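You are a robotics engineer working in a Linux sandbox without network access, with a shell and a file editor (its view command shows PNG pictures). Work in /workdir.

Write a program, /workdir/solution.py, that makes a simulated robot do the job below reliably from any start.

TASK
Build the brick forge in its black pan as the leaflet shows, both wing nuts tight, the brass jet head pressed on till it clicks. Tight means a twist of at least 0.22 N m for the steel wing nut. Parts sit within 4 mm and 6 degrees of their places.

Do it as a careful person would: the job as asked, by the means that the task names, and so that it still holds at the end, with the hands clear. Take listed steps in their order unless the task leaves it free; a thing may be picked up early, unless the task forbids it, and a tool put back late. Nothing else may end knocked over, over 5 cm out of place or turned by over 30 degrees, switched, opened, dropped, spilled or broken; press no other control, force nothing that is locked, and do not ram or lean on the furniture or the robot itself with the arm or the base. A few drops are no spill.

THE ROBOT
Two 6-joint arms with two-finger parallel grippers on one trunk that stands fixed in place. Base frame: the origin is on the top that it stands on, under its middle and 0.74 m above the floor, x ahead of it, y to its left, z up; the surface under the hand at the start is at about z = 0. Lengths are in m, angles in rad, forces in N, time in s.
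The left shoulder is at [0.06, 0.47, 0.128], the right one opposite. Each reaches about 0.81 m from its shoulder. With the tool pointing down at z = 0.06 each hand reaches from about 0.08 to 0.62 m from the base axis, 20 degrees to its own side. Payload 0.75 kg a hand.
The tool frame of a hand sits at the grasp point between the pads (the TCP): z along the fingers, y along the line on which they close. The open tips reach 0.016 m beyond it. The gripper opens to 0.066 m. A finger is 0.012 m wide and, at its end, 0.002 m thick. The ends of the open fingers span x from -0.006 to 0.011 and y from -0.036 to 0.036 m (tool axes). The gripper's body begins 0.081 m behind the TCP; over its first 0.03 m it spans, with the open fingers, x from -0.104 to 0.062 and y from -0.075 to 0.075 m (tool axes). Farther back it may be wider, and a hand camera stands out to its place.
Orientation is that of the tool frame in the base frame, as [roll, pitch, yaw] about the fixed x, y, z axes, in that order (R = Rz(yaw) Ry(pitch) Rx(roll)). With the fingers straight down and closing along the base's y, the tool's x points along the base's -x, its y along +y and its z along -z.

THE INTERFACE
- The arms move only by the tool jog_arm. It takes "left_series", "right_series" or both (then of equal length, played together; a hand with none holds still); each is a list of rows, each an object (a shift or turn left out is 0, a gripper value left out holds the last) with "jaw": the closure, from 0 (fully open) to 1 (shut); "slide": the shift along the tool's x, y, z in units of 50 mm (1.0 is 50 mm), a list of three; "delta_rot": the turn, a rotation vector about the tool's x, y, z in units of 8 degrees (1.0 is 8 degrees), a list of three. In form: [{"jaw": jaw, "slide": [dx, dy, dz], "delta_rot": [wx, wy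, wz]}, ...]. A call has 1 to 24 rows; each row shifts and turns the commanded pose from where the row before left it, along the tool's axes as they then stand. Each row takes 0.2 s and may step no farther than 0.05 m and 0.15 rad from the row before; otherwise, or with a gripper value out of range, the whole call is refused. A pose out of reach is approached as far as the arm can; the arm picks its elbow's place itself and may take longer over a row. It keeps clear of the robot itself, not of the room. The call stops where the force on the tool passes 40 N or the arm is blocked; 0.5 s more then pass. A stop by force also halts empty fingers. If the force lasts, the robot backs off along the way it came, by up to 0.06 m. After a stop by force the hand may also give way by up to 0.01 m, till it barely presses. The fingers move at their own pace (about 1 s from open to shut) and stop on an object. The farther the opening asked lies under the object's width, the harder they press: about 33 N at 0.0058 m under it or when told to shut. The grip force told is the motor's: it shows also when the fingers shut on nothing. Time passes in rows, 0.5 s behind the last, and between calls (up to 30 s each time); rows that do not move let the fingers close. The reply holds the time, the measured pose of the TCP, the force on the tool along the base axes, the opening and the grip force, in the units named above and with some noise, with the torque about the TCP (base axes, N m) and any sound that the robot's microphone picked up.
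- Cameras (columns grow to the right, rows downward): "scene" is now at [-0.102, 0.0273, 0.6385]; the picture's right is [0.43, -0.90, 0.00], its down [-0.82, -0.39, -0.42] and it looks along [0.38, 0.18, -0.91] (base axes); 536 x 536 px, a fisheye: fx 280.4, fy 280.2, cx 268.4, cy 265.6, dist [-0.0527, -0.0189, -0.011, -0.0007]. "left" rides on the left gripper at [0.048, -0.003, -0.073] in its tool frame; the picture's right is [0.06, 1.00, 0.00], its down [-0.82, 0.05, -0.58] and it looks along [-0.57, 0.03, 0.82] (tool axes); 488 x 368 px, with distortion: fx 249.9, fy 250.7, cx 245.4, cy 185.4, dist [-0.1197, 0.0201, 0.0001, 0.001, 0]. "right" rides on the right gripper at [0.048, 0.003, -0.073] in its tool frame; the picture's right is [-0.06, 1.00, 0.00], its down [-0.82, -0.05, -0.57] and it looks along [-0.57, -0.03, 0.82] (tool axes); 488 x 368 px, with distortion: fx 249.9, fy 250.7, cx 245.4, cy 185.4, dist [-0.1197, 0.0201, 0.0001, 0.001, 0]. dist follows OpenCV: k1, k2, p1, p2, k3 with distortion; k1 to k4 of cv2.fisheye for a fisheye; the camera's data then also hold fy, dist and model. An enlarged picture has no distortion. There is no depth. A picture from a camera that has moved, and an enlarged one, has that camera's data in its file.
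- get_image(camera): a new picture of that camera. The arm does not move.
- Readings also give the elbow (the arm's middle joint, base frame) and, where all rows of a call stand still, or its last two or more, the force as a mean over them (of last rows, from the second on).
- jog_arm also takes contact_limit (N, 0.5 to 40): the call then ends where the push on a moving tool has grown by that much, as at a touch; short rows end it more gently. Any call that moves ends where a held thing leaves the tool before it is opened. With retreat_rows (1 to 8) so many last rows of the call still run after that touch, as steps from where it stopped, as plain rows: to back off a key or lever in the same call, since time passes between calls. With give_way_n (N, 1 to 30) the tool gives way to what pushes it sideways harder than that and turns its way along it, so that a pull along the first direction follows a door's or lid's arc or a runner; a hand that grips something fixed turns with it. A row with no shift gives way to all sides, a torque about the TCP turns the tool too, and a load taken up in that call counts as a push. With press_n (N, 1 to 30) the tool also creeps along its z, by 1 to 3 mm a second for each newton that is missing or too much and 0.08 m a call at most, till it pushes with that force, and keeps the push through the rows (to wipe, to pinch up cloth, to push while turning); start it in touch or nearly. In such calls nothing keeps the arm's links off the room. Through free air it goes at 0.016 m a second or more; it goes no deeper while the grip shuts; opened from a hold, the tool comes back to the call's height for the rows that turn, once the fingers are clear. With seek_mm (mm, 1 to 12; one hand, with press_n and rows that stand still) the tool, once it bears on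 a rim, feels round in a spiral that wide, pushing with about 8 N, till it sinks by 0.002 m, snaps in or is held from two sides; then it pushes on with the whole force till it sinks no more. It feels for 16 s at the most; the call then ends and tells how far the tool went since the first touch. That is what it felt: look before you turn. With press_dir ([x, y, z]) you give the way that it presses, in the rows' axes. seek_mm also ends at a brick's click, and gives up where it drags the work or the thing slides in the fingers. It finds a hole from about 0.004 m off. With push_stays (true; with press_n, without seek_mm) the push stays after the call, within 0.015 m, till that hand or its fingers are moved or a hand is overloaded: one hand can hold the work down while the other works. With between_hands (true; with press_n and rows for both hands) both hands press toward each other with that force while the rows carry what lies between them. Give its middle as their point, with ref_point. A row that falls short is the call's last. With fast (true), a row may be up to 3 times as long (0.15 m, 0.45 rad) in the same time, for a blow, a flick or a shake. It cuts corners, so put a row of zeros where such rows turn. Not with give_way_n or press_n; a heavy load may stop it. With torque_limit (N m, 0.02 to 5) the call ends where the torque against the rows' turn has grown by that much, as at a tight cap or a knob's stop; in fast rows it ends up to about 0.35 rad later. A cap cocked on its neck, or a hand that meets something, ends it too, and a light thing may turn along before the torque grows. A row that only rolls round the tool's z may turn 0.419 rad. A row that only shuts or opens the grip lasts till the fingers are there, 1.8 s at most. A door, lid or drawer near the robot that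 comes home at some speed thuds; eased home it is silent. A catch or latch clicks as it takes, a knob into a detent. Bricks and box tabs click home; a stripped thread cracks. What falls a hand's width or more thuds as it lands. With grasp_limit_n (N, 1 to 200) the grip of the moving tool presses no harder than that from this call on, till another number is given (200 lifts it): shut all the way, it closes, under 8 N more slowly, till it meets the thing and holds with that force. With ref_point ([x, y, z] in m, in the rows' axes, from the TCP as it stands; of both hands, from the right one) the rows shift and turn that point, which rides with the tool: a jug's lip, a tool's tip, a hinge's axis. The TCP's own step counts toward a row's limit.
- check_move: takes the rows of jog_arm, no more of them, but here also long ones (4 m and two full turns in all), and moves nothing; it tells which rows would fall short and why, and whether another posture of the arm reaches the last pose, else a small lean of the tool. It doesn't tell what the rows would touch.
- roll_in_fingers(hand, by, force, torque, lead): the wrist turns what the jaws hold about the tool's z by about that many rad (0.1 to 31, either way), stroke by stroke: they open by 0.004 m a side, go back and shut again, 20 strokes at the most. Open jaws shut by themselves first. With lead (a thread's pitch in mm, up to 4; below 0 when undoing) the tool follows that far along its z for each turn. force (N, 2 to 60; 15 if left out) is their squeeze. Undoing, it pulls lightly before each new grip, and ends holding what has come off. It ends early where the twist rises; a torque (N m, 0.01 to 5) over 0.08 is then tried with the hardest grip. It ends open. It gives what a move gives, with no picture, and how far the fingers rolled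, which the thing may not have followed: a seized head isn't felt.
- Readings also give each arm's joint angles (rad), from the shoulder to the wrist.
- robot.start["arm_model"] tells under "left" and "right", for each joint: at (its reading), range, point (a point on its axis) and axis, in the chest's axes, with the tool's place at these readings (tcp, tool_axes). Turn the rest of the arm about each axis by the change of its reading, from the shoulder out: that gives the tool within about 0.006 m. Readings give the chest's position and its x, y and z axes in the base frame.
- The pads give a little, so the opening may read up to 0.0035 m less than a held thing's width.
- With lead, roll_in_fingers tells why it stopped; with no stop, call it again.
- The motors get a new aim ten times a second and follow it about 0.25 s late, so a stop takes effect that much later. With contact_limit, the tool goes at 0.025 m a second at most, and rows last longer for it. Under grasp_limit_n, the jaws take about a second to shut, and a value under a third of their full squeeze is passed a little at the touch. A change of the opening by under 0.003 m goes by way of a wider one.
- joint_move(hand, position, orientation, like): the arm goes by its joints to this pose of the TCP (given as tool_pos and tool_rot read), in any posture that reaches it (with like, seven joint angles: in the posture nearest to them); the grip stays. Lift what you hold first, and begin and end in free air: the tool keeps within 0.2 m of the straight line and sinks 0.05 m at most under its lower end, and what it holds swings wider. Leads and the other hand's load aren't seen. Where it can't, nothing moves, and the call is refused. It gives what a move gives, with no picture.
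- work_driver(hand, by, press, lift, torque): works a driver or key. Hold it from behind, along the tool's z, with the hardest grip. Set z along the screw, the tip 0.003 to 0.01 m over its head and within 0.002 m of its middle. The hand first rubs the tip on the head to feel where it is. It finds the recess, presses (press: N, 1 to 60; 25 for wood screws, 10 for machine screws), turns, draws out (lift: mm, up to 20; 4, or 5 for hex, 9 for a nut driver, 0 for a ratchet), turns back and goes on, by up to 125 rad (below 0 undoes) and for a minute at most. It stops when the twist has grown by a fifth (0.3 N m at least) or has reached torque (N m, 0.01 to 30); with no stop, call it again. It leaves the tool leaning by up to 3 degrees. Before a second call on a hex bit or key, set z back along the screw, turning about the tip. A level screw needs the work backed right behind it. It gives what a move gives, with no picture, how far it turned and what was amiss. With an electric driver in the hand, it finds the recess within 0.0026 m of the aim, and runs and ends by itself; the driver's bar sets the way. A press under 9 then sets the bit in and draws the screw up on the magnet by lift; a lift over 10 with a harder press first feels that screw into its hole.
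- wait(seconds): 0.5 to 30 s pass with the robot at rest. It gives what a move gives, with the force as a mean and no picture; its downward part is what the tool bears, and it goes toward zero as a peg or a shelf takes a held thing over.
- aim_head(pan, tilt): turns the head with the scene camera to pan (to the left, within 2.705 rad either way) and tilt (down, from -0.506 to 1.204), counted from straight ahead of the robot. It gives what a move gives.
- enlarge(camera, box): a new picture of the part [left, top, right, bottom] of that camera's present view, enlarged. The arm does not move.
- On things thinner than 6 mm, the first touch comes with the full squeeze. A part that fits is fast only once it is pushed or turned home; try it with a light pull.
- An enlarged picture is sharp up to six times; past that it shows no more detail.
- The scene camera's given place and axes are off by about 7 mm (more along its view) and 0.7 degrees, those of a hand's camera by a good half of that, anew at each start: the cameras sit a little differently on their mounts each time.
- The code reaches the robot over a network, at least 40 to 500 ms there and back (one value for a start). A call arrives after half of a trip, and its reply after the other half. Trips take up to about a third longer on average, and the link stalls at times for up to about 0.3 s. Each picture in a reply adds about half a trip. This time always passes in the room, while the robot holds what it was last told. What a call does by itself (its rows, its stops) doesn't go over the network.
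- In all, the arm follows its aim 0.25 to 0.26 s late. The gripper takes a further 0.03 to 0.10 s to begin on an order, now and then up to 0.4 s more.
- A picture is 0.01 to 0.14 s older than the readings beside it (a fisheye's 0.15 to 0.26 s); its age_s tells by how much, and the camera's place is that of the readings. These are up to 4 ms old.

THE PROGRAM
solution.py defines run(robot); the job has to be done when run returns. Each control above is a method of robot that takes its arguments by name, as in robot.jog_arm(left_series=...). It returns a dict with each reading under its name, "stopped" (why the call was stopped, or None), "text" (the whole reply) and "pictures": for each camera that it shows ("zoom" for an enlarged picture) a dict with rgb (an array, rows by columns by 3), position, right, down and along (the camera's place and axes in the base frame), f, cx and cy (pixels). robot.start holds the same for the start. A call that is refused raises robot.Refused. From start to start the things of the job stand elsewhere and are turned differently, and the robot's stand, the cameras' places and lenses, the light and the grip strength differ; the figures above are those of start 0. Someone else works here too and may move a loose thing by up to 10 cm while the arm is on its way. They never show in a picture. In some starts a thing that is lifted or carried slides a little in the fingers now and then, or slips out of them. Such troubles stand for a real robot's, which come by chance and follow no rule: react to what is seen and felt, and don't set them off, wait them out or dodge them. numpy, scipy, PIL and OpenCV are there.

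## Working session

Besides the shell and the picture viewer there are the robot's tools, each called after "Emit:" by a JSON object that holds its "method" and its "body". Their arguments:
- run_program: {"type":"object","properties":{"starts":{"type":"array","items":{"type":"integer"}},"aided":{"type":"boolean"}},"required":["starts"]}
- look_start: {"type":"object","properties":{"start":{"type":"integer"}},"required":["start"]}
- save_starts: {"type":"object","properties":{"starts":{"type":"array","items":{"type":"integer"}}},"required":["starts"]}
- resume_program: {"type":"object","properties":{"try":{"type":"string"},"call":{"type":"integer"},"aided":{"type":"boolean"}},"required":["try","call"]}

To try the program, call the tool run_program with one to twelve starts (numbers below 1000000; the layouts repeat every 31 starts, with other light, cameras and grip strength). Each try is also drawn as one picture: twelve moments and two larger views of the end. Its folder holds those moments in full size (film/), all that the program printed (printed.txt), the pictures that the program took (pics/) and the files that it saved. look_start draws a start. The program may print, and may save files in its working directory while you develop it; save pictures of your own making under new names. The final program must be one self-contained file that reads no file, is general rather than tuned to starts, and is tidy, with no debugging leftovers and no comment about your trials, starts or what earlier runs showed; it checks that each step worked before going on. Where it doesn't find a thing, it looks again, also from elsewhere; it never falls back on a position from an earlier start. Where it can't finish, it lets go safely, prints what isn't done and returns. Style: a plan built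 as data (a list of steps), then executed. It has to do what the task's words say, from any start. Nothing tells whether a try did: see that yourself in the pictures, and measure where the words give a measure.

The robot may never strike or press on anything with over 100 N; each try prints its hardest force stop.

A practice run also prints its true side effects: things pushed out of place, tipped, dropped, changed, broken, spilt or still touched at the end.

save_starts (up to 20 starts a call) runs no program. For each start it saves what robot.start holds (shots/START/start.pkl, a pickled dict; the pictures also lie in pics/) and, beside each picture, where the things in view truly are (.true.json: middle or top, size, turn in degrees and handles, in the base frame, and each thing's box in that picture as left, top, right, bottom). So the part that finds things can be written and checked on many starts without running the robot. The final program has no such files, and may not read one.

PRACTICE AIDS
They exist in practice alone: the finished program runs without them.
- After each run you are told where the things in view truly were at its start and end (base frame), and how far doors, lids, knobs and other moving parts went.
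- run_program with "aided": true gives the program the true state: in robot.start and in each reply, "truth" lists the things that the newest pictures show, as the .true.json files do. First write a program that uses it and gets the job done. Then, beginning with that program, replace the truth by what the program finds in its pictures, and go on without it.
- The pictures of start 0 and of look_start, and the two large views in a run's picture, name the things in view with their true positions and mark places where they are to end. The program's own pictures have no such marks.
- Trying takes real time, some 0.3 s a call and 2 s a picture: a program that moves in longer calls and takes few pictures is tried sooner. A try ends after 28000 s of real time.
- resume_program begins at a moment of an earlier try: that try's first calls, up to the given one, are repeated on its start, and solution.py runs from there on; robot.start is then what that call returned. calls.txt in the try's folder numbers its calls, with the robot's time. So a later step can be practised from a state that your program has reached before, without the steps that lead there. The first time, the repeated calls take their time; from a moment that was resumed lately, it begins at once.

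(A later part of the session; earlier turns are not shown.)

Emit:
{"method": "run_program", "body": {"starts": [200,201,202,203,204,205,206,207,208,209,210,211]}}

```text
start 200: the program ran to its end; ended at 1166 s after 831 calls; force stops 0; side effects: none; picture: runs/043_start200/film.png
truly, at the start (base frame, m): orange hearth tile middle [0.178, -0.058, 0.013], turned -15.0 degrees; back wall brick middle [0.369, 0.211, 0.043], turned 178.0 degrees; long wall brick middle [0.325, 0.091, 0.043], turned 82.0 degrees; long wall brick middle [0.187, 0.281, 0.043], turned -170.0 degrees; orange door brick middle [0.189, -0.198, 0.028], turned 17.0 degrees; forge roof middle [0.391, -0.37, 0.031], turned -87.0 degrees; burner tube middle [0.227, -0.405, 0.064], turned -81.0 degrees; steel wing nut middle [0.16, 0.081, 0.013], turned -111.0 degrees; steel wing nut middle [0.614, 0.23, 0.013], turned -172.0 degrees; brass jet head middle [0.341, -0.169, 0.027], turned -109.0 degrees; leaflet middle [0.625, -0.255, 0.133], turned -87.0 degrees
truly, at the end (base frame, m): orange hearth tile middle [0.37, -0.05, 0.041], turned -90.0 degrees; back wall brick middle [0.462, -0.05, 0.071], turned -90.0 degrees; long wall brick middle [0.37, -0.003, 0.07], turned 90.0 degrees; long wall brick middle [0.37, -0.097, 0.07], turned 90.0 degrees; orange door brick middle [0.275, -0.049, 0.056], turned 90.0 degrees; forge roof middle [0.388, -0.049, 0.143], turned -90.0 degrees; burner tube middle [0.388, -0.049, 0.179], turned -82.0 degrees; steel wing nut middle [0.386, 0.039, 0.153], turned -84.0 degrees; steel wing nut middle [0.387, -0.139, 0.152], turned 84.0 degrees; brass jet head middle [0.388, -0.049, 0.248], turned -131.0 degrees
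The forge is built.

start 201: the program ran to its end; ended at 1432 s after 1005 calls; force stops 0; side effects: none; picture: runs/043_start201/film.png
truly, at the start (base frame, m): orange hearth tile middle [0.138, 0.095, 0.013], turned 78.0 degrees; back wall brick middle [0.395, 0.298, 0.043], turned 10.0 degrees; long wall brick middle [0.222, 0.28, 0.043], turned -144.0 degrees; long wall brick middle [0.526, 0.289, 0.043], turned -14.0 degrees; orange door brick middle [0.17, -0.199, 0.028], turned 177.0 degrees; forge roof middle [0.38, -0.138, 0.031], turned 0.0 degrees; burner tube middle [0.392, -0.351, 0.058], turned 80.0 degrees; steel wing nut middle [0.525, 0.142, 0.013], turned -40.0 degrees; steel wing nut middle [0.36, 0.418, 0.013], turned -151.0 degrees; brass jet head middle [0.149, -0.263, 0.027], turned -30.0 degrees; leaflet middle [0.621, -0.215, 0.133], turned -89.0 degrees
truly, at the end (base frame, m): orange hearth tile middle [0.369, -0.001, 0.041], turned 90.0 degrees; back wall brick middle [0.463, 0.0, 0.071], turned -90.0 degrees; long wall brick middle [0.371, 0.047, 0.07], turned -90.0 degrees; long wall brick middle [0.372, -0.048, 0.07], turned -90.0 degrees; orange door brick middle [0.274, 0.0, 0.056], turned 90.0 degrees; forge roof middle [0.387, 0.0, 0.143], turned -90.0 degrees; burner tube middle [0.387, 0.0, 0.179], turned 75.0 degrees; steel wing nut middle [0.387, -0.089, 0.152], turned 91.0 degrees; steel wing nut middle [0.386, 0.089, 0.153], turned 97.0 degrees; brass jet head middle [0.387, 0.0, 0.248], turned -89.0 degrees
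lay the hearth tile: the tile does not go down into its place
start the left wing nut: the first nut is not where it should be
The forge is built.

start 202: the program ran to its end; ended at 1185 s after 839 calls; force stops 0; side effects: none; picture: runs/043_start202/film.png
truly, at the start (base frame, m): orange hearth tile middle [0.355, 0.293, 0.013], turned -93.0 degrees; back wall brick middle [0.546, 0.197, 0.043], turned 12.0 degrees; long wall brick middle [0.165, 0.071, 0.043], turned -130.0 degrees; long wall brick middle [0.06, 0.211, 0.043], turned -89.0 degrees; orange door brick middle [0.172, -0.266, 0.028], turned 61.0 degrees; forge roof middle [0.374, -0.257, 0.031], turned -168.0 degrees; burner tube middle [0.428, -0.408, 0.058], turned -164.0 degrees; steel wing nut middle [0.256, 0.381, 0.013], turned -172.0 degrees; steel wing nut middle [0.282, 0.155, 0.013], turned 103.0 degrees; brass jet head middle [0.159, -0.341, 0.027], turned 131.0 degrees; leaflet middle [0.611, -0.331, 0.133], turned -90.0 degrees
truly, at the end (base frame, m): orange hearth tile middle [0.37, 0.001, 0.041], turned -90.0 degrees; back wall brick middle [0.463, -0.001, 0.071], turned -90.0 degrees; long wall brick middle [0.369, -0.048, 0.07], turned 90.0 degrees; long wall brick middle [0.37, 0.046, 0.07], turned -90.0 degrees; orange door brick middle [0.274, 0.001, 0.056], turned 90.0 degrees; forge roof middle [0.388, 0.001, 0.143], turned -90.0 degrees; burner tube middle [0.388, 0.001, 0.179], turned 136.0 degrees; steel wing nut middle [0.386, 0.089, 0.153], turned -81.0 degrees; steel wing nut middle [0.386, -0.089, 0.152], turned 88.0 degrees; brass jet head middle [0.388, 0.0, 0.248], turned -106.0 degrees; leaflet middle [0.611, -0.331, 0.133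], turned -90.0 degrees
The forge is built.

start 203: the program ran to its end; ended at 505 s after 371 calls; force stops 8, the hardest at 40 N; side effects: bf roof is still touched; picture: runs/043_start203/film.png
truly, at the start (base frame, m): orange hearth tile middle [0.554, 0.235, 0.013], turned 163.0 degrees; back wall brick middle [0.567, 0.053, 0.043], turned 167.0 degrees; long wall brick middle [0.086, 0.176, 0.043], turned -58.0 degrees; long wall brick middle [0.276, 0.281, 0.043], turned -123.0 degrees; orange door brick middle [0.123, -0.317, 0.028], turned 105.0 degrees; forge roof middle [0.391, -0.239, 0.031], turned 172.0 degrees; burner tube middle [0.303, -0.406, 0.058], turned -44.0 degrees; steel wing nut middle [0.206, 0.139, 0.013], turned -124.0 degrees; steel wing nut middle [0.216, 0.406, 0.013], turned -115.0 degrees; brass jet head middle [0.177, -0.099, 0.027], turned -152.0 degrees; leaflet middle [0.629, -0.224, 0.133], turned -89.0 degrees
truly, at the end (base frame, m): orange hearth tile middle [0.37, 0.05, 0.041], turned -90.0 degrees; back wall brick middle [0.461, 0.049, 0.071], turned 90.0 degrees; long wall brick middle [0.369, 0.097, 0.071], turned -90.0 degrees; long wall brick middle [0.37, 0.004, 0.071], turned -90.0 degrees; orange door brick middle [0.123, -0.317, 0.028], turned 105.0 degrees; forge roof middle [0.514, -0.017, 0.141], turned 26.0 degrees; burner tube middle [0.303, -0.406, 0.058], turned -44.0 degrees; steel wing nut middle [0.206, 0.139, 0.013], turned -124.0 degrees; steel wing nut middle [0.216, 0.406, 0.013], turned -115.0 degrees; brass jet head middle [0.177, -0.099, 0.027], turned -152.0 degrees; leaflet middle [0.648, -0.239, 0.133], turned -92.0 degrees
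lay the roof on: the right arm was short of reach
lay the roof on: the right arm was stopped in row 17 (right hand): the force on the tool passed its limit at 40 N (the readings are from after the stop); the commanded pose is now the measured one
lay the roof on: the right arm was stopped in row 3 (right hand): the force on the tool passed its limit at 40 N (the readings are from after the stop); the commanded pose is now the measured one
lay the roof on: the right arm was stopped in row 3 (right hand): the force on the tool passed its limit at 40 N (the readings are from after the stop); the commanded pose is now the measured one
lay the roof on: the right arm was stopped in row 5 (right hand): the force on the tool passed its limit at 40 N (the readings are from after the stop); the commanded pose is now the measured one
lay the roof on: the right arm was stopped in row 6 (right hand): the force on the tool passed its limit at 40 N (the readings are from after the stop); the commanded pose is now the measured one
lay the roof on: the right arm was stopped in row 4 (right hand): the force on the tool passed its limit at 40 N (the readings are from after the stop); the commanded pose is now the measured one
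lay the roof on: the right arm was stopped in row 3 (right hand): the force on the tool passed its limit at 40 N (the readings are from after the stop); the commanded pose is now the measured one
Stopped: could not lay the roof on.  Not done: lay the roof on, start the left wing nut, run the left wing nut down, start the right wing nut, run the right wing nut down, tighten the right wing nut, tighten the left wing nut, tighten the right wing nut again, put the burner tube in, press the jet head on, stand the door in its slot
The hands are not clear: the right arm was stopped in row 5 (right hand): the force on the tool passed its limit at 40 N (the readings are from after the stop); the commanded pose is now the measured one

start 204: the program ran to its end; ended at 906 s after 701 calls; force stops 0; side effects: none; picture: runs/043_start204/film.png
truly, at the start (base frame, m): orange hearth tile middle [0.248, 0.409, 0.013], turned 103.0 degrees; back wall brick middle [0.571, 0.124, 0.043], turned -74.0 degrees; long wall brick middle [0.183, 0.267, 0.043], turned 51.0 degrees; long wall brick middle [0.528, 0.359, 0.043], turned -112.0 degrees; orange door brick middle [0.436, -0.441, 0.028], turned -171.0 degrees; forge roof middle [0.39, -0.245, 0.031], turned 84.0 degrees; burner tube middle [0.244, -0.532, 0.058], turned -115.0 degrees; steel wing nut middle [0.21, 0.01, 0.013], turned 27.0 degrees; steel wing nut middle [0.207, 0.075, 0.013], turned -54.0 degrees; brass jet head middle [0.125, -0.1, 0.027], turned 22.0 degrees; leaflet middle [0.618, -0.276, 0.133], turned -90.0 degrees
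truly, at the end (base frame, m): orange hearth tile middle [0.37, 0.0, 0.041], turned 90.0 degrees; back wall brick middle [0.463, 0.001, 0.071], turned -90.0 degrees; long wall brick middle [0.37, 0.048, 0.07], turned 90.0 degrees; long wall brick middle [0.371, -0.046, 0.07], turned -90.0 degrees; orange door brick middle [0.274, 0.001, 0.056], turned -90.0 degrees; forge roof middle [0.388, 0.001, 0.143], turned 90.0 degrees; burner tube middle [0.388, 0.001, 0.179], turned -114.0 degrees; steel wing nut middle [0.386, 0.089, 0.153], turned -85.0 degrees; steel wing nut middle [0.386, -0.089, 0.152], turned -93.0 degrees; brass jet head middle [0.388, 0.001, 0.248], turned -68.0 degrees
The forge is built.

start 205: the program ran to its end; ended at 1580 s after 1395 calls; force stops 0; side effects: none; picture: runs/043_start205/film.png
truly, at the start (base frame, m): orange hearth tile middle [0.365, 0.152, 0.013], turned 79.0 degrees; back wall brick middle [0.32, 0.431, 0.043], turned -7.0 degrees; long wall brick middle [0.27, 0.303, 0.043], turned -102.0 degrees; long wall brick middle [0.527, 0.231, 0.043], turned 45.0 degrees; orange door brick middle [0.192, -0.064, 0.028], turned -145.0 degrees; forge roof middle [0.4, -0.285, 0.031], turned -90.0 degrees; burner tube middle [0.318, -0.43, 0.058], turned 178.0 degrees; steel wing nut middle [0.161, 0.084, 0.013], turned 112.0 degrees; steel wing nut middle [0.037, 0.186, 0.013], turned -135.0 degrees; brass jet head middle [0.202, -0.219, 0.027], turned 84.0 degrees; leaflet middle [0.619, -0.234, 0.133], turned -93.0 degrees
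truly, at the end (base frame, m): orange hearth tile middle [0.369, 0.0, 0.041], turned 90.0 degrees; back wall brick middle [0.463, -0.001, 0.071], turned -90.0 degrees; long wall brick middle [0.37, 0.048, 0.07], turned -90.0 degrees; long wall brick middle [0.371, -0.047, 0.07], turned 89.0 degrees; orange door brick middle [0.275, 0.001, 0.056], turned -90.0 degrees; forge roof middle [0.387, 0.001, 0.143], turned -90.0 degrees; burner tube middle [0.387, 0.0, 0.179], turned 171.0 degrees; steel wing nut middle [0.387, -0.089, 0.152], turned 96.0 degrees; steel wing nut middle [0.386, 0.089, 0.153], turned 103.0 degrees; brass jet head middle [0.387, 0.0, 0.248], turned 117.0 degrees
lay the hearth tile: the tile does not go down into its place
lay the hearth tile: the tile does not go down into its place
lay the hearth tile: the tile does not go down into its place
lay the hearth tile: the tile does not go down into its place
lay the roof on: the roof is not where it should be
The forge is built.

start 206: the program ran to its end; ended at 1363 s after 1164 calls; force stops 0; side effects: none; picture: runs/043_start206/film.png
truly, at the start (base frame, m): orange hearth tile middle [0.422, 0.326, 0.013], turned 173.0 degrees; back wall brick middle [0.606, 0.062, 0.043], turned -124.0 degrees; long wall brick middle [0.561, 0.243, 0.043], turned 156.0 degrees; long wall brick middle [0.262, 0.225, 0.043], turned 158.0 degrees; orange door brick middle [0.14, -0.344, 0.028], turned 4.0 degrees; forge roof middle [0.391, -0.285, 0.031], turned 93.0 degrees; burner tube middle [0.202, -0.18, 0.058], turned -74.0 degrees; steel wing nut middle [0.307, 0.389, 0.013], turned 178.0 degrees; steel wing nut middle [0.213, 0.007, 0.013], turned -86.0 degrees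; brass jet head middle [0.34, -0.127, 0.027], turned -15.0 degrees; leaflet middle [0.611, -0.253, 0.133], turned -88.0 degrees
truly, at the end (base frame, m): orange hearth tile middle [0.37, 0.001, 0.041], turned 90.0 degrees; back wall brick middle [0.462, 0.001, 0.071], turned -89.0 degrees; long wall brick middle [0.37, 0.047, 0.07], turned -90.0 degrees; long wall brick middle [0.371, -0.048, 0.07], turned 90.0 degrees; orange door brick middle [0.275, 0.0, 0.056], turned -90.0 degrees; forge roof middle [0.388, 0.001, 0.143], turned 90.0 degrees; burner tube middle [0.388, 0.001, 0.179], turned -74.0 degrees; steel wing nut middle [0.386, 0.089, 0.153], turned -78.0 degrees; steel wing nut middle [0.387, -0.089, 0.152], turned 137.0 degrees; brass jet head middle [0.388, 0.001, 0.248], turned -72.0 degrees
lay the hearth tile: the tile does not go down into its place
lay the hearth tile: the tile does not go down into its place
The forge is built.

start 207: the program ran to its end; ended at 1695 s after 1162 calls; force stops 0; side effects: none; picture: runs/043_start207/film.png
truly, at the start (base frame, m): orange hearth tile middle [0.099, 0.114, 0.013], turned -67.0 degrees; back wall brick middle [0.405, 0.322, 0.043], turned -57.0 degrees; long wall brick middle [0.265, 0.329, 0.043], turned -61.0 degrees; long wall brick middle [0.584, 0.252, 0.043], turned -153.0 degrees; orange door brick middle [0.135, -0.154, 0.028], turned -33.0 degrees; forge roof middle [0.355, -0.136, 0.031], turned -13.0 degrees; burner tube middle [0.033, -0.146, 0.058], turned 24.0 degrees; steel wing nut middle [0.105, 0.202, 0.013], turned 155.0 degrees; steel wing nut middle [0.074, 0.294, 0.013], turned 111.0 degrees; brass jet head middle [0.418, -0.404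, 0.027], turned -32.0 degrees
truly, at the end (base frame, m): orange hearth tile middle [0.37, 0.05, 0.041], turned -90.0 degrees; back wall brick middle [0.462, 0.049, 0.071], turned -90.0 degrees; long wall brick middle [0.37, 0.098, 0.07], turned -90.0 degrees; long wall brick middle [0.37, 0.003, 0.07], turned -90.0 degrees; orange door brick middle [0.275, 0.05, 0.056], turned -90.0 degrees; forge roof middle [0.386, 0.05, 0.143], turned -90.0 degrees; burner tube middle [0.387, 0.05, 0.179], turned 55.0 degrees; steel wing nut middle [0.386, -0.039, 0.152], turned 94.0 degrees; steel wing nut middle [0.386, 0.139, 0.153], turned -79.0 degrees; brass jet head middle [0.387, 0.05, 0.248], turned -36.0 degrees
start the right wing nut: the left arm was stopped in row 2 (left hand): the held thing left the tool; the commanded pose is now the measured one
start the right wing nut: no nut can be reached
start the right wing nut: the second nut is not where it should be
The forge is built.

start 208: the program ran to its end; ended at 305 s after 242 calls; force stops 0; side effects: none; picture: runs/043_start208/film.png
truly, at the start (base frame, m): orange hearth tile middle [0.364, 0.184, 0.013], turned 91.0 degrees; back wall brick middle [0.614, 0.153, 0.043], turned -138.0 degrees; long wall brick middle [0.209, 0.105, 0.043], turned -18.0 degrees; long wall brick middle [0.308, 0.33, 0.043], turned 8.0 degrees; orange door brick middle [0.168, -0.12, 0.028], turned -40.0 degrees; forge roof middle [0.375, -0.257, 0.031], turned 178.0 degrees; burner tube middle [0.11, -0.193, 0.015], turned -58.0 degrees; steel wing nut middle [0.602, 0.378, 0.013], turned -1.0 degrees; steel wing nut middle [0.095, -0.027, 0.013], turned 12.0 degrees; brass jet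 head middle [0.345, -0.439, 0.027], turned 114.0 degrees; leaflet middle [0.601, -0.244, 0.133], turned -88.0 degrees
truly, at the end (base frame, m): orange hearth tile middle [0.37, 0.0, 0.041], turned -90.0 degrees; back wall brick middle [0.462, 0.001, 0.071], turned 90.0 degrees; long wall brick middle [0.162, 0.085, 0.016], turned 162.0 degrees; long wall brick middle [0.37, -0.047, 0.071], turned 90.0 degrees; orange door brick middle [0.168, -0.12, 0.028], turned -40.0 degrees; forge roof middle [0.375, -0.257, 0.031], turned 178.0 degrees; burner tube middle [0.11, -0.193, 0.015], turned -58.0 degrees; steel wing nut middle [0.602, 0.378, 0.013], turned -1.0 degrees; steel wing nut middle [0.095, -0.027, 0.013], turned 12.0 degrees; brass jet head middle [0.345, -0.439, 0.027], turned 114.0 degrees
stand the right wall: the right arm was stopped in row 9 (right hand): the held thing left the tool; the commanded pose is now the measured one
stand the right wall: the second wall is not seen in its place
stand the left wall: no wall can be reached
stand the left wall: no wall can be reached
stand the left wall: no wall can be reached
stand the left wall: no wall can be reached
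stand the left wall: no wall can be reached
stand the left wall: no wall can be reached
stand the left wall: no wall can be reached
stand the left wall: no wall can be reached
Stopped: could not stand the left wall.  Not done: stand the left wall, lay the roof on, start the left wing nut, run the left wing nut down, start the right wing nut, run the right wing nut down, tighten the right wing nut, tighten the left wing nut, tighten the right wing nut again, put the burner tube in, press the jet head on, stand the door in its slot

start 209: the program ran to its end; ended at 1129 s after 748 calls; force stops 0; side effects: none; picture: runs/043_start209/film.png
truly, at the start (base frame, m): orange hearth tile middle [0.435, 0.491, 0.013], turned -86.0 degrees; back wall brick middle [0.586, 0.064, 0.043], turned -67.0 degrees; long wall brick middle [0.371, 0.173, 0.043], turned -67.0 degrees; long wall brick middle [0.258, 0.281, 0.043], turned -102.0 degrees; orange door brick middle [0.206, -0.031, 0.028], turned 76.0 degrees; forge roof middle [0.364, -0.197, 0.031], turned -173.0 degrees; burner tube middle [0.129, -0.228, 0.058], turned 124.0 degrees; steel wing nut middle [0.055, 0.193, 0.013], turned 44.0 degrees; steel wing nut middle [0.176, 0.045, 0.013], turned -177.0 degrees; brass jet head middle [0.134, -0.325, 0.027], turned 40.0 degrees; leaflet middle [0.61, -0.275, 0.133], turned -89.0 degrees
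truly, at the end (base frame, m): orange hearth tile middle [0.37, 0.0, 0.041], turned -90.0 degrees; back wall brick middle [0.462, 0.0, 0.071], turned -90.0 degrees; long wall brick middle [0.37, -0.047, 0.07], turned 90.0 degrees; long wall brick middle [0.37, 0.046, 0.07], turned -90.0 degrees; orange door brick middle [0.275, 0.0, 0.056], turned 90.0 degrees; forge roof middle [0.388, 0.001, 0.143], turned 90.0 degrees; burner tube middle [0.388, 0.001, 0.179], turned 121.0 degrees; steel wing nut middle [0.386, 0.089, 0.153], turned 102.0 degrees; steel wing nut middle [0.387, -0.089, 0.152], turned 92.0 degrees; brass jet head middle [0.388, 0.001, 0.248], turned -75.0 degrees
The forge is built.

start 210: the program ran to its end; ended at 1539 s after 1342 calls; force stops 0; side effects: none; picture: runs/043_start210/film.png
truly, at the start (base frame, m): orange hearth tile middle [0.151, 0.093, 0.013], turned -153.0 degrees; back wall brick middle [0.433, 0.201, 0.043], turned -18.0 degrees; long wall brick middle [0.295, 0.307, 0.043], turned -107.0 degrees; long wall brick middle [0.509, 0.403, 0.043], turned 30.0 degrees; orange door brick middle [0.219, -0.046, 0.028], turned -130.0 degrees; forge roof middle [0.362, -0.317, 0.031], turned -87.0 degrees; burner tube middle [0.085, -0.351, 0.058], turned -78.0 degrees; steel wing nut middle [0.33, 0.122, 0.013], turned 146.0 degrees; steel wing nut middle [0.215, 0.236, 0.013], turned -166.0 degrees; brass jet head middle [0.182, -0.258, 0.015], turned -131.0 degrees
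truly, at the end (base frame, m): orange hearth tile middle [0.37, 0.0, 0.041], turned -90.0 degrees; back wall brick middle [0.463, -0.001, 0.071], turned -90.0 degrees; long wall brick middle [0.372, 0.046, 0.07], turned -90.0 degrees; long wall brick middle [0.371, -0.047, 0.07], turned 90.0 degrees; orange door brick middle [0.274, 0.001, 0.056], turned -90.0 degrees; forge roof middle [0.387, -0.001, 0.143], turned -90.0 degrees; burner tube middle [0.387, -0.001, 0.179], turned -72.0 degrees; steel wing nut middle [0.387, -0.089, 0.152], turned -85.0 degrees; steel wing nut middle [0.386, 0.089, 0.153], turned 99.0 degrees; brass jet head middle [0.387, -0.001, 0.248], turned 93.0 degrees; leaflet middle [0.614, -0.34, 0.133], turned -91.0 degrees
lay the hearth tile: the right arm was stopped in row 2 (right hand): the held thing left the tool; the commanded pose is now the measured one
put the burner tube in: the right arm was stopped in row 12 (right hand): the held thing left the tool; the commanded pose is now the measured one
The forge is built.

start 211: the program ran to its end; ended at 996 s after 754 calls; force stops 0; side effects: none; picture: runs/043_start211/film.png
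truly, at the start (base frame, m): orange hearth tile middle [0.36, 0.196, 0.013], turned 35.0 degrees; back wall brick middle [0.532, 0.042, 0.043], turned -70.0 degrees; long wall brick middle [0.541, 0.209, 0.043], turned 157.0 degrees; long wall brick middle [0.346, 0.448, 0.043], turned -79.0 degrees; orange door brick middle [0.108, -0.26, 0.028], turned 1.0 degrees; forge roof middle [0.376, -0.237, 0.031], turned 79.0 degrees; burner tube middle [0.413, -0.457, 0.058], turned 124.0 degrees; steel wing nut middle [0.182, 0.083, 0.013], turned 102.0 degrees; steel wing nut middle [0.115, 0.252, 0.013], turned 131.0 degrees; brass jet head middle [0.264, -0.503, 0.027], turned 57.0 degrees; leaflet middle [0.621, -0.29, 0.133], turned -90.0 degrees
truly, at the end (base frame, m): orange hearth tile middle [0.369, 0.0, 0.041], turned 90.0 degrees; back wall brick middle [0.462, 0.0, 0.071], turned -90.0 degrees; long wall brick middle [0.37, 0.047, 0.07], turned -90.0 degrees; long wall brick middle [0.37, -0.046, 0.07], turned -90.0 degrees; orange door brick middle [0.274, 0.0, 0.056], turned 90.0 degrees; forge roof middle [0.388, 0.0, 0.143], turned 90.0 degrees; burner tube middle [0.388, 0.001, 0.179], turned -65.0 degrees; steel wing nut middle [0.386, 0.089, 0.153], turned -80.0 degrees; steel wing nut middle [0.387, -0.089, 0.152], turned -93.0 degrees; brass jet head middle [0.388, 0.001, 0.248], turned 26.0 degrees
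The forge is built.
```

View /workdir/runs/043_start203/film.png

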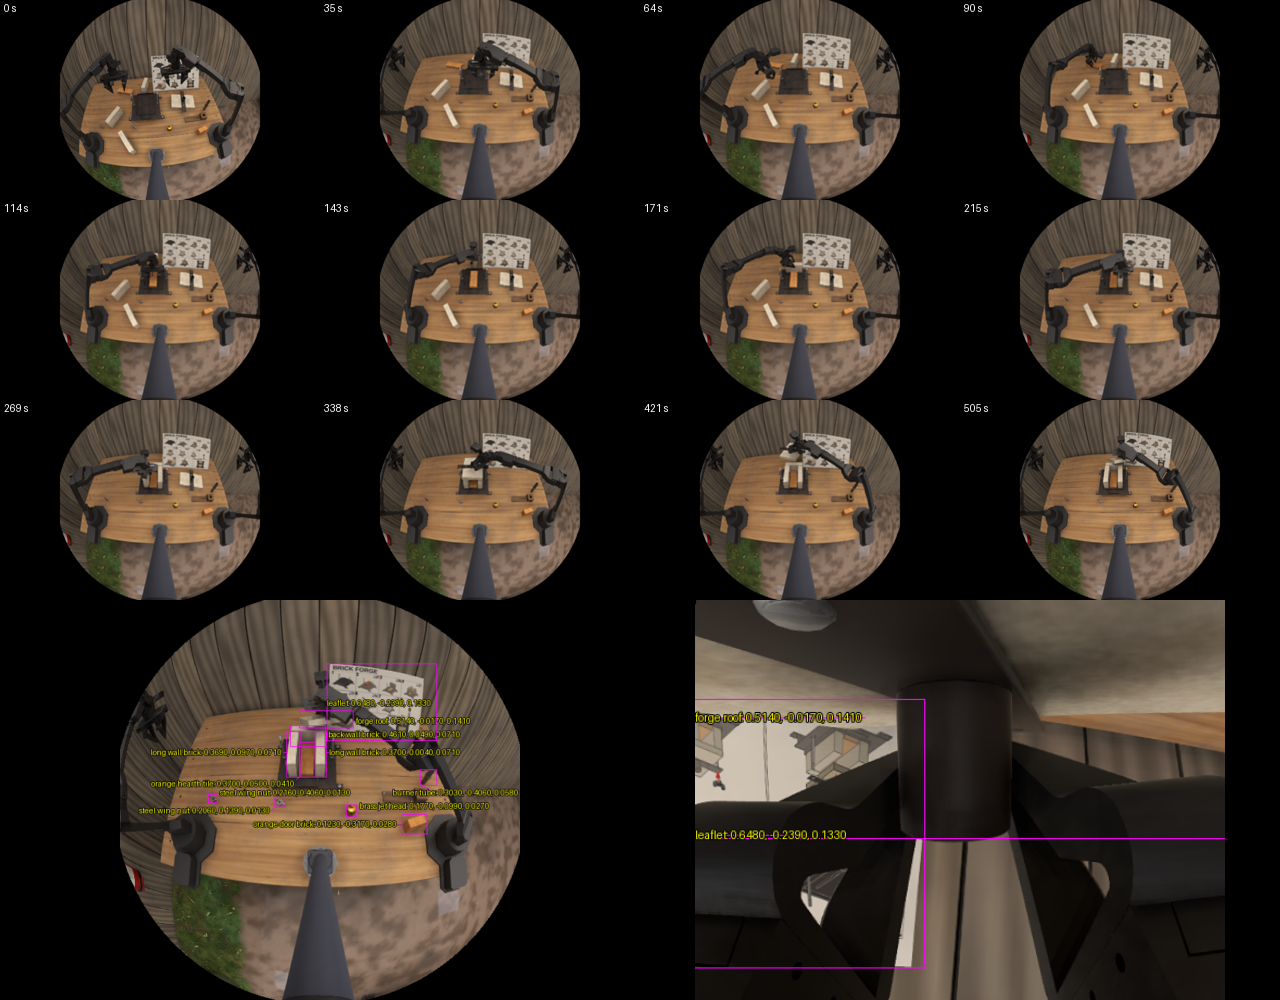

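```bash
cd /workdir; cat src/p3*.py; tail -60 runs/043_start203/calls.txt | cut -c1-220
```

```text
# ---------------------------------------------------------------- arms

UPPER_ARM, FOREARM, HAND = np.array([0.06, 0, 0.3]), 0.3, 0.2
LIMITS = np.array([[-3.0, -1.7, 0.45, -1.8, 0.25, -2.98], [3.0, 1.15, 3.0, 1.8, 2.14, 2.98]])
JOINT_AXES = np.array([Z, Y, Y, Z, Y, Z])
LINKS = np.array([0 * Z, UPPER_ARM, 0 * Z, FOREARM * Z, 0 * Z, HAND * Z])
OPEN = 0.066
SHORT = 'short of reach'
STRENGTH = 10.8     # N m of weight that a shoulder can still raise; more it can only hold or let down


def forward(side, q):
    """Frames of the six joints and of the tool for joint angles q (one set or a stack)."""
    frames, T = [], pose(p=SHOULDERS[side])
    for axis, link, angle in zip(JOINT_AXES, LINKS, np.moveaxis(q, -1, 0)):
        frames.append(T @ turn(axis, angle))
        T = frames[-1] @ pose(p=link)
    return frames + [T]


def backward(side, T):
    """Joint angles for tool poses; out of reach, the elbow comes out straight and so beyond LIMITS."""
    wrist = T[..., :3, 3] - HAND * T[..., :3, 2] - SHOULDERS[side]
    waist = np.arctan2(wrist[..., 1], wrist[..., 0])
    d, upper = np.linalg.norm(wrist, axis=-1), np.linalg.norm(UPPER_ARM)
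    slope = np.arccos(wrist[..., 2] / d)
    shoulder = slope - np.arccos(np.clip((upper ** 2 + d ** 2 - FOREARM ** 2) / (2 * upper * d), -1, 1))
    forearm = slope + np.arccos(np.clip((FOREARM ** 2 + d ** 2 - upper ** 2) / (2 * FOREARM * d), -1, 1))
    shoulder = shoulder - np.arctan2(UPPER_ARM[0], UPPER_ARM[2])
    R = (inv(turn(Z, waist) @ turn(Y, forearm)) @ T)[..., :3, :3]
    return np.stack([waist, shoulder, forearm - shoulder, np.arctan2(R[..., 1, 2], R[..., 0, 2]),
                     np.arccos(np.clip(R[..., 2, 2], -1, 1)), np.arctan2(R[..., 2, 1], -R[..., 2, 0])], -1)


def screws(frames, about):
    """Shift of the point about, and turn, for a unit turn of each joint (one column each)."""
    axes = np.array([frame[:3, :3] @ axis for frame, axis in zip(frames, JOINT_AXES)])
    return np.vstack([np.cross(axes, about - np.array(frames)[:6, :3, 3]).T, axes.T])


def gravity(side, q, load):
    """Torque of the weight about each joint (N m)."""
    f = forward(side, q)
    p = [frame[..., :3, 3] for frame in f]
    masses = ((1, 0.8, 0.35 * p[1] + 0.65 * p[2]), (2, 0.75, (p[2] + p[4]) / 2), (4, 0.75, 0.55 * p[4] + 0.45 * p[6]), (5, load, p[6]))
    return np.stack([sum((np.cross(at - p[j], -9.81 * mass * Z) * (f[j][..., :3, :3] @ JOINT_AXES[j])).sum(-1)
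                         for link, mass, at in masses if link >= j) for j in range(6)], -1)


def strain(side, q, load):
    """Cost of holding a load at the joint angles q: it rises steeply near the shoulder's strength."""
    spare = STRENGTH - gravity(side, q, load)[..., 1]
    return 0.4 * np.maximum(0.8 - spare, 0) + 5 * np.maximum(0.2 - spare, 0)


class Arm:
    """Moves one arm by its joints, making up for their sag and for the dead band of their friction."""

    SAG = np.array([0, -0.16, -0.15, -0.65, -0.45, 0]) * DEG        # per N m
    BAND = np.array([0.14, 0.12, 0.12, 0.08, 0.2, 0.13]) * DEG
    BAND_PER_LOAD = np.array([0, 0.09, 0.065, 0, 0, 0]) * DEG       # per N m
    GRAIN = np.array([4, 4, 6, 12, 10, 18]) * 1e-4                  # smaller errors are lost in the readings
    TRUST = np.array([8, 8, 8, 0.7, 0.7, 0.7])                      # in the tool's readings against the joints'
    SENSE = dict(left=np.array([-1, 1, 1, -1, 1, -1]), right=np.ones(6))

    def __init__(self, robot, side):
        self.robot, self.side, self.load, self.clicked = robot, side, 0.0, False
        self.read(robot.start)
        self.command, self.way, self.bias, self.synced = self.q.copy(), np.zeros(6), np.zeros(6), False

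    def read(self, reply):
        def get(name):
            return np.array(reply[f'{self.side}_{name}'])

        q = get('joint angles')[[0, 1, 3, 4, 5, 6]] * self.SENSE[self.side]
        frames, told = forward(self.side, q), Rotation.from_euler('xyz', get('tool_rot')).as_matrix()
        miss = np.r_[get('tool_pos') - frames[-1][:3, 3], rotvec(told @ frames[-1][:3, :3].T)]
        J = screws(frames, get('tool_pos')) * self.TRUST[:, None]
        self.q = q + np.linalg.solve(J.T @ J + np.eye(6), J.T @ (self.TRUST * miss))
        self.opening, self.force, self.torque = float(get('opening')), get('contact_force'), get('torque')
        self.reply, self.clicked = reply, self.clicked or any(word in str(reply.get('heard')) for word in ('snap', 'click'))

    def rest(self, seconds=0.5):
        self.read(self.robot.wait(seconds=seconds))

    def lag(self, q, way):
        """How far the command has to lie beyond q for joints that move the given way."""
        torque = gravity(self.side, q, self.load)
        return self.SAG * torque + way * (self.BAND + self.BAND_PER_LOAD * np.abs(torque))

    def rows(self, commands):
        Ts = forward(self.side, commands)[-1]
        return [dict(slide=(step[:3] / 0.05).tolist(), delta_rot=(step[3:] / (8 * DEG)).tolist())
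                for step in map(untwist, inv(Ts[:-1]) @ Ts[1:])]

    def rows_to(self, commands):
        """The rows, 0.2 s each, that take the command through these joint angles."""
        rows = []
        for command in commands:
            ends = forward(self.side, np.array([self.command, command]))[-1]
            step = untwist(inv(ends[0]) @ ends[1])
            pieces = int(max(np.linalg.norm(step[:3]) / 0.044, np.linalg.norm(step[3:]) / 0.135)) + 1
            rows += self.rows(np.linspace(self.command, command, pieces + 1))
            self.command = command
        return rows

    def rows_to_hold(self):
        """Rows that take the command back to the middle of the dead band, so that shaking does not move the joints on."""
        surplus, self.way = self.lag(self.q, self.way) - self.lag(self.q, 0), np.zeros(6)
        return self.rows_to([self.command - surplus]) if surplus.any() else []

    def jog(self, rows, **options):
        """Plays rows; returns why they stopped early, or None.  After a stop, the robot's command can only be guessed."""
        for first in range(0, len(rows), 24):
            try:
                self.read(self.robot.jog_arm(**{f'{self.side}_series': rows[first:first + 24]}, **options))
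                stopped = self.reply['stopped'] or (SHORT if 'out of reach' in self.reply['text'] else None)
            except self.robot.Refused as refusal:
                stopped = f'refused ({refusal})'
            if stopped:
                self.command, self.way, self.bias, self.synced = self.q + self.lag(self.q, 0), np.zeros(6), np.zeros(6), False
                return stopped
        return None

    def barred(self, via, qs):
        """Whether the robot's guard of its own body would keep the arm from going by way of via through the joint angles qs."""
        via = np.r_[via[:5], qs[0, 5]]
        qs = np.vstack([np.linspace(self.q, via, 7)[1:], np.linspace(via, qs[0], 8)[1:-1], qs])
        rows = self.rows(np.vstack([self.command, qs + self.lag(qs, 0)]))
        return 'meet the robot' in self.robot.check_move(**{f'{self.side}_series': rows})['text']

    def sync(self):
        """Makes the guessed command the robot's own.  The hand has to be in free air."""
        if not self.synced:
            self.command, self.bias, self.synced = self.q + self.lag(self.q, self.way), np.zeros(6), True
            T = forward(self.side, self.command)[-1]
            self.read(self.robot.joint_move(hand=self.side, position=T[:3, 3].tolist(),
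                                            orientation=Rotation.from_matrix(T[:3, :3]).as_euler('xyz').tolist(),
                                            like=list(self.reply[f'{self.side}_joint angles'])))

    def roll(self, angle, step=0.4, **options):
        """Turns the last joint alone; above zero it tightens."""
        rows, count = self.rows_to_hold(), int(abs(angle) / step) + 1
        self.command = self.command + np.r_[np.zeros(5), angle]
        return self.jog(rows + [dict(delta_rot=[0, 0, float(angle / count / (8 * DEG))])] * count, **options)

    def follow(self, qs, free=True):
        """Leads the joints through qs.  In free air, what they then fall short by corrects the next move."""
        start, aim, aims, ways = self.q, self.q, [], []
        for q in qs:
            moves = np.abs(q - aim) > self.GRAIN
            self.way, aim = np.where(moves, np.sign(q - aim), self.way), np.where(moves, q, aim)
            aims.append(aim)
            ways.append(self.way)
        lags = self.lag(np.array(aims), np.array(ways))
        biases = self.bias * np.exp(-np.abs(aims - start)[:, :5].max(1, keepdims=True) / 0.5)
        stopped = self.jog(self.rows_to(aims + lags + biases))
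        if free and not stopped:
            self.bias = (biases[-1] + (0.8 if np.abs(aim - start).max() > 0.15 else 0.55) * (aim - self.q)).clip(-2 * DEG, 2 * DEG)
            self.bias[1] = max(self.bias[1], -0.5 * DEG if self.overloaded() else -1.2 * DEG)
            ends = forward(self.side, np.array([aim, self.q]))[-1][:, :3, 3]
            self.synced &= np.linalg.norm(ends[0] - ends[1]) < 0.011     # the robot's guard cuts rows short without a word
        return stopped

    def overloaded(self):
        return gravity(self.side, self.q, self.load)[1] > STRENGTH

    def unload(self):
        """Stops bearing or pressing on what the hand holds, so that the hand stays where it is when it opens."""
        self.load, self.way = 0.0, np.zeros(6)
        self.jog(self.rows_to([self.q + self.lag(self.q, 0) + self.bias]))

    def grip(self, opening):
        self.jog(self.rows_to_hold() + [dict(jaw=float(np.clip(1 - opening / OPEN, 0, 1)))])


312 404.3 s jog_arm
313 405.6 s wait
314 406.8 s wait
315 407.1 s enlarge
316 407.4 s enlarge
317 412.3 s joint_move
318 413.4 s jog_arm
319 415.2 s jog_arm
320 416.2 s joint_move
321 420.6 s jog_arm
322 421.9 s wait
323 423.1 s wait
324 423.4 s enlarge
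325 423.7 s enlarge
326 429.0 s joint_move
327 430.7 s jog_arm
328 432.0 s jog_arm
329 433.2 s wait
330 434.5 s wait
331 434.7 s enlarge
332 435.1 s enlarge
333 440.2 s joint_move
334 442.4 s jog_arm
335 443.8 s jog_arm
336 445.0 s wait
337 446.2 s wait
338 446.5 s enlarge
339 446.8 s enlarge
340 451.6 s joint_move
341 454.0 s jog_arm
342 455.6 s jog_arm
343 456.9 s wait
344 458.1 s wait
345 458.3 s enlarge
346 458.7 s enlarge
347 463.7 s joint_move
348 466.1 s jog_arm
349 467.9 s jog_arm
350 469.1 s wait
351 470.3 s wait
352 470.6 s enlarge
353 470.9 s enlarge
354 475.7 s joint_move
355 478.0 s jog_arm
356 479.4 s jog_arm
357 480.7 s wait
358 481.9 s wait
359 482.1 s enlarge
360 482.5 s enlarge
361 487.7 s joint_move
362 490.2 s jog_arm
363 491.2 s joint_move
364 492.4 s jog_arm
365 493.7 s wait
366 494.9 s wait
367 495.1 s enlarge
368 495.5 s enlarge
369 500.6 s joint_move
370 503.1 s jog_arm
371 504.7 s jog_arm
```

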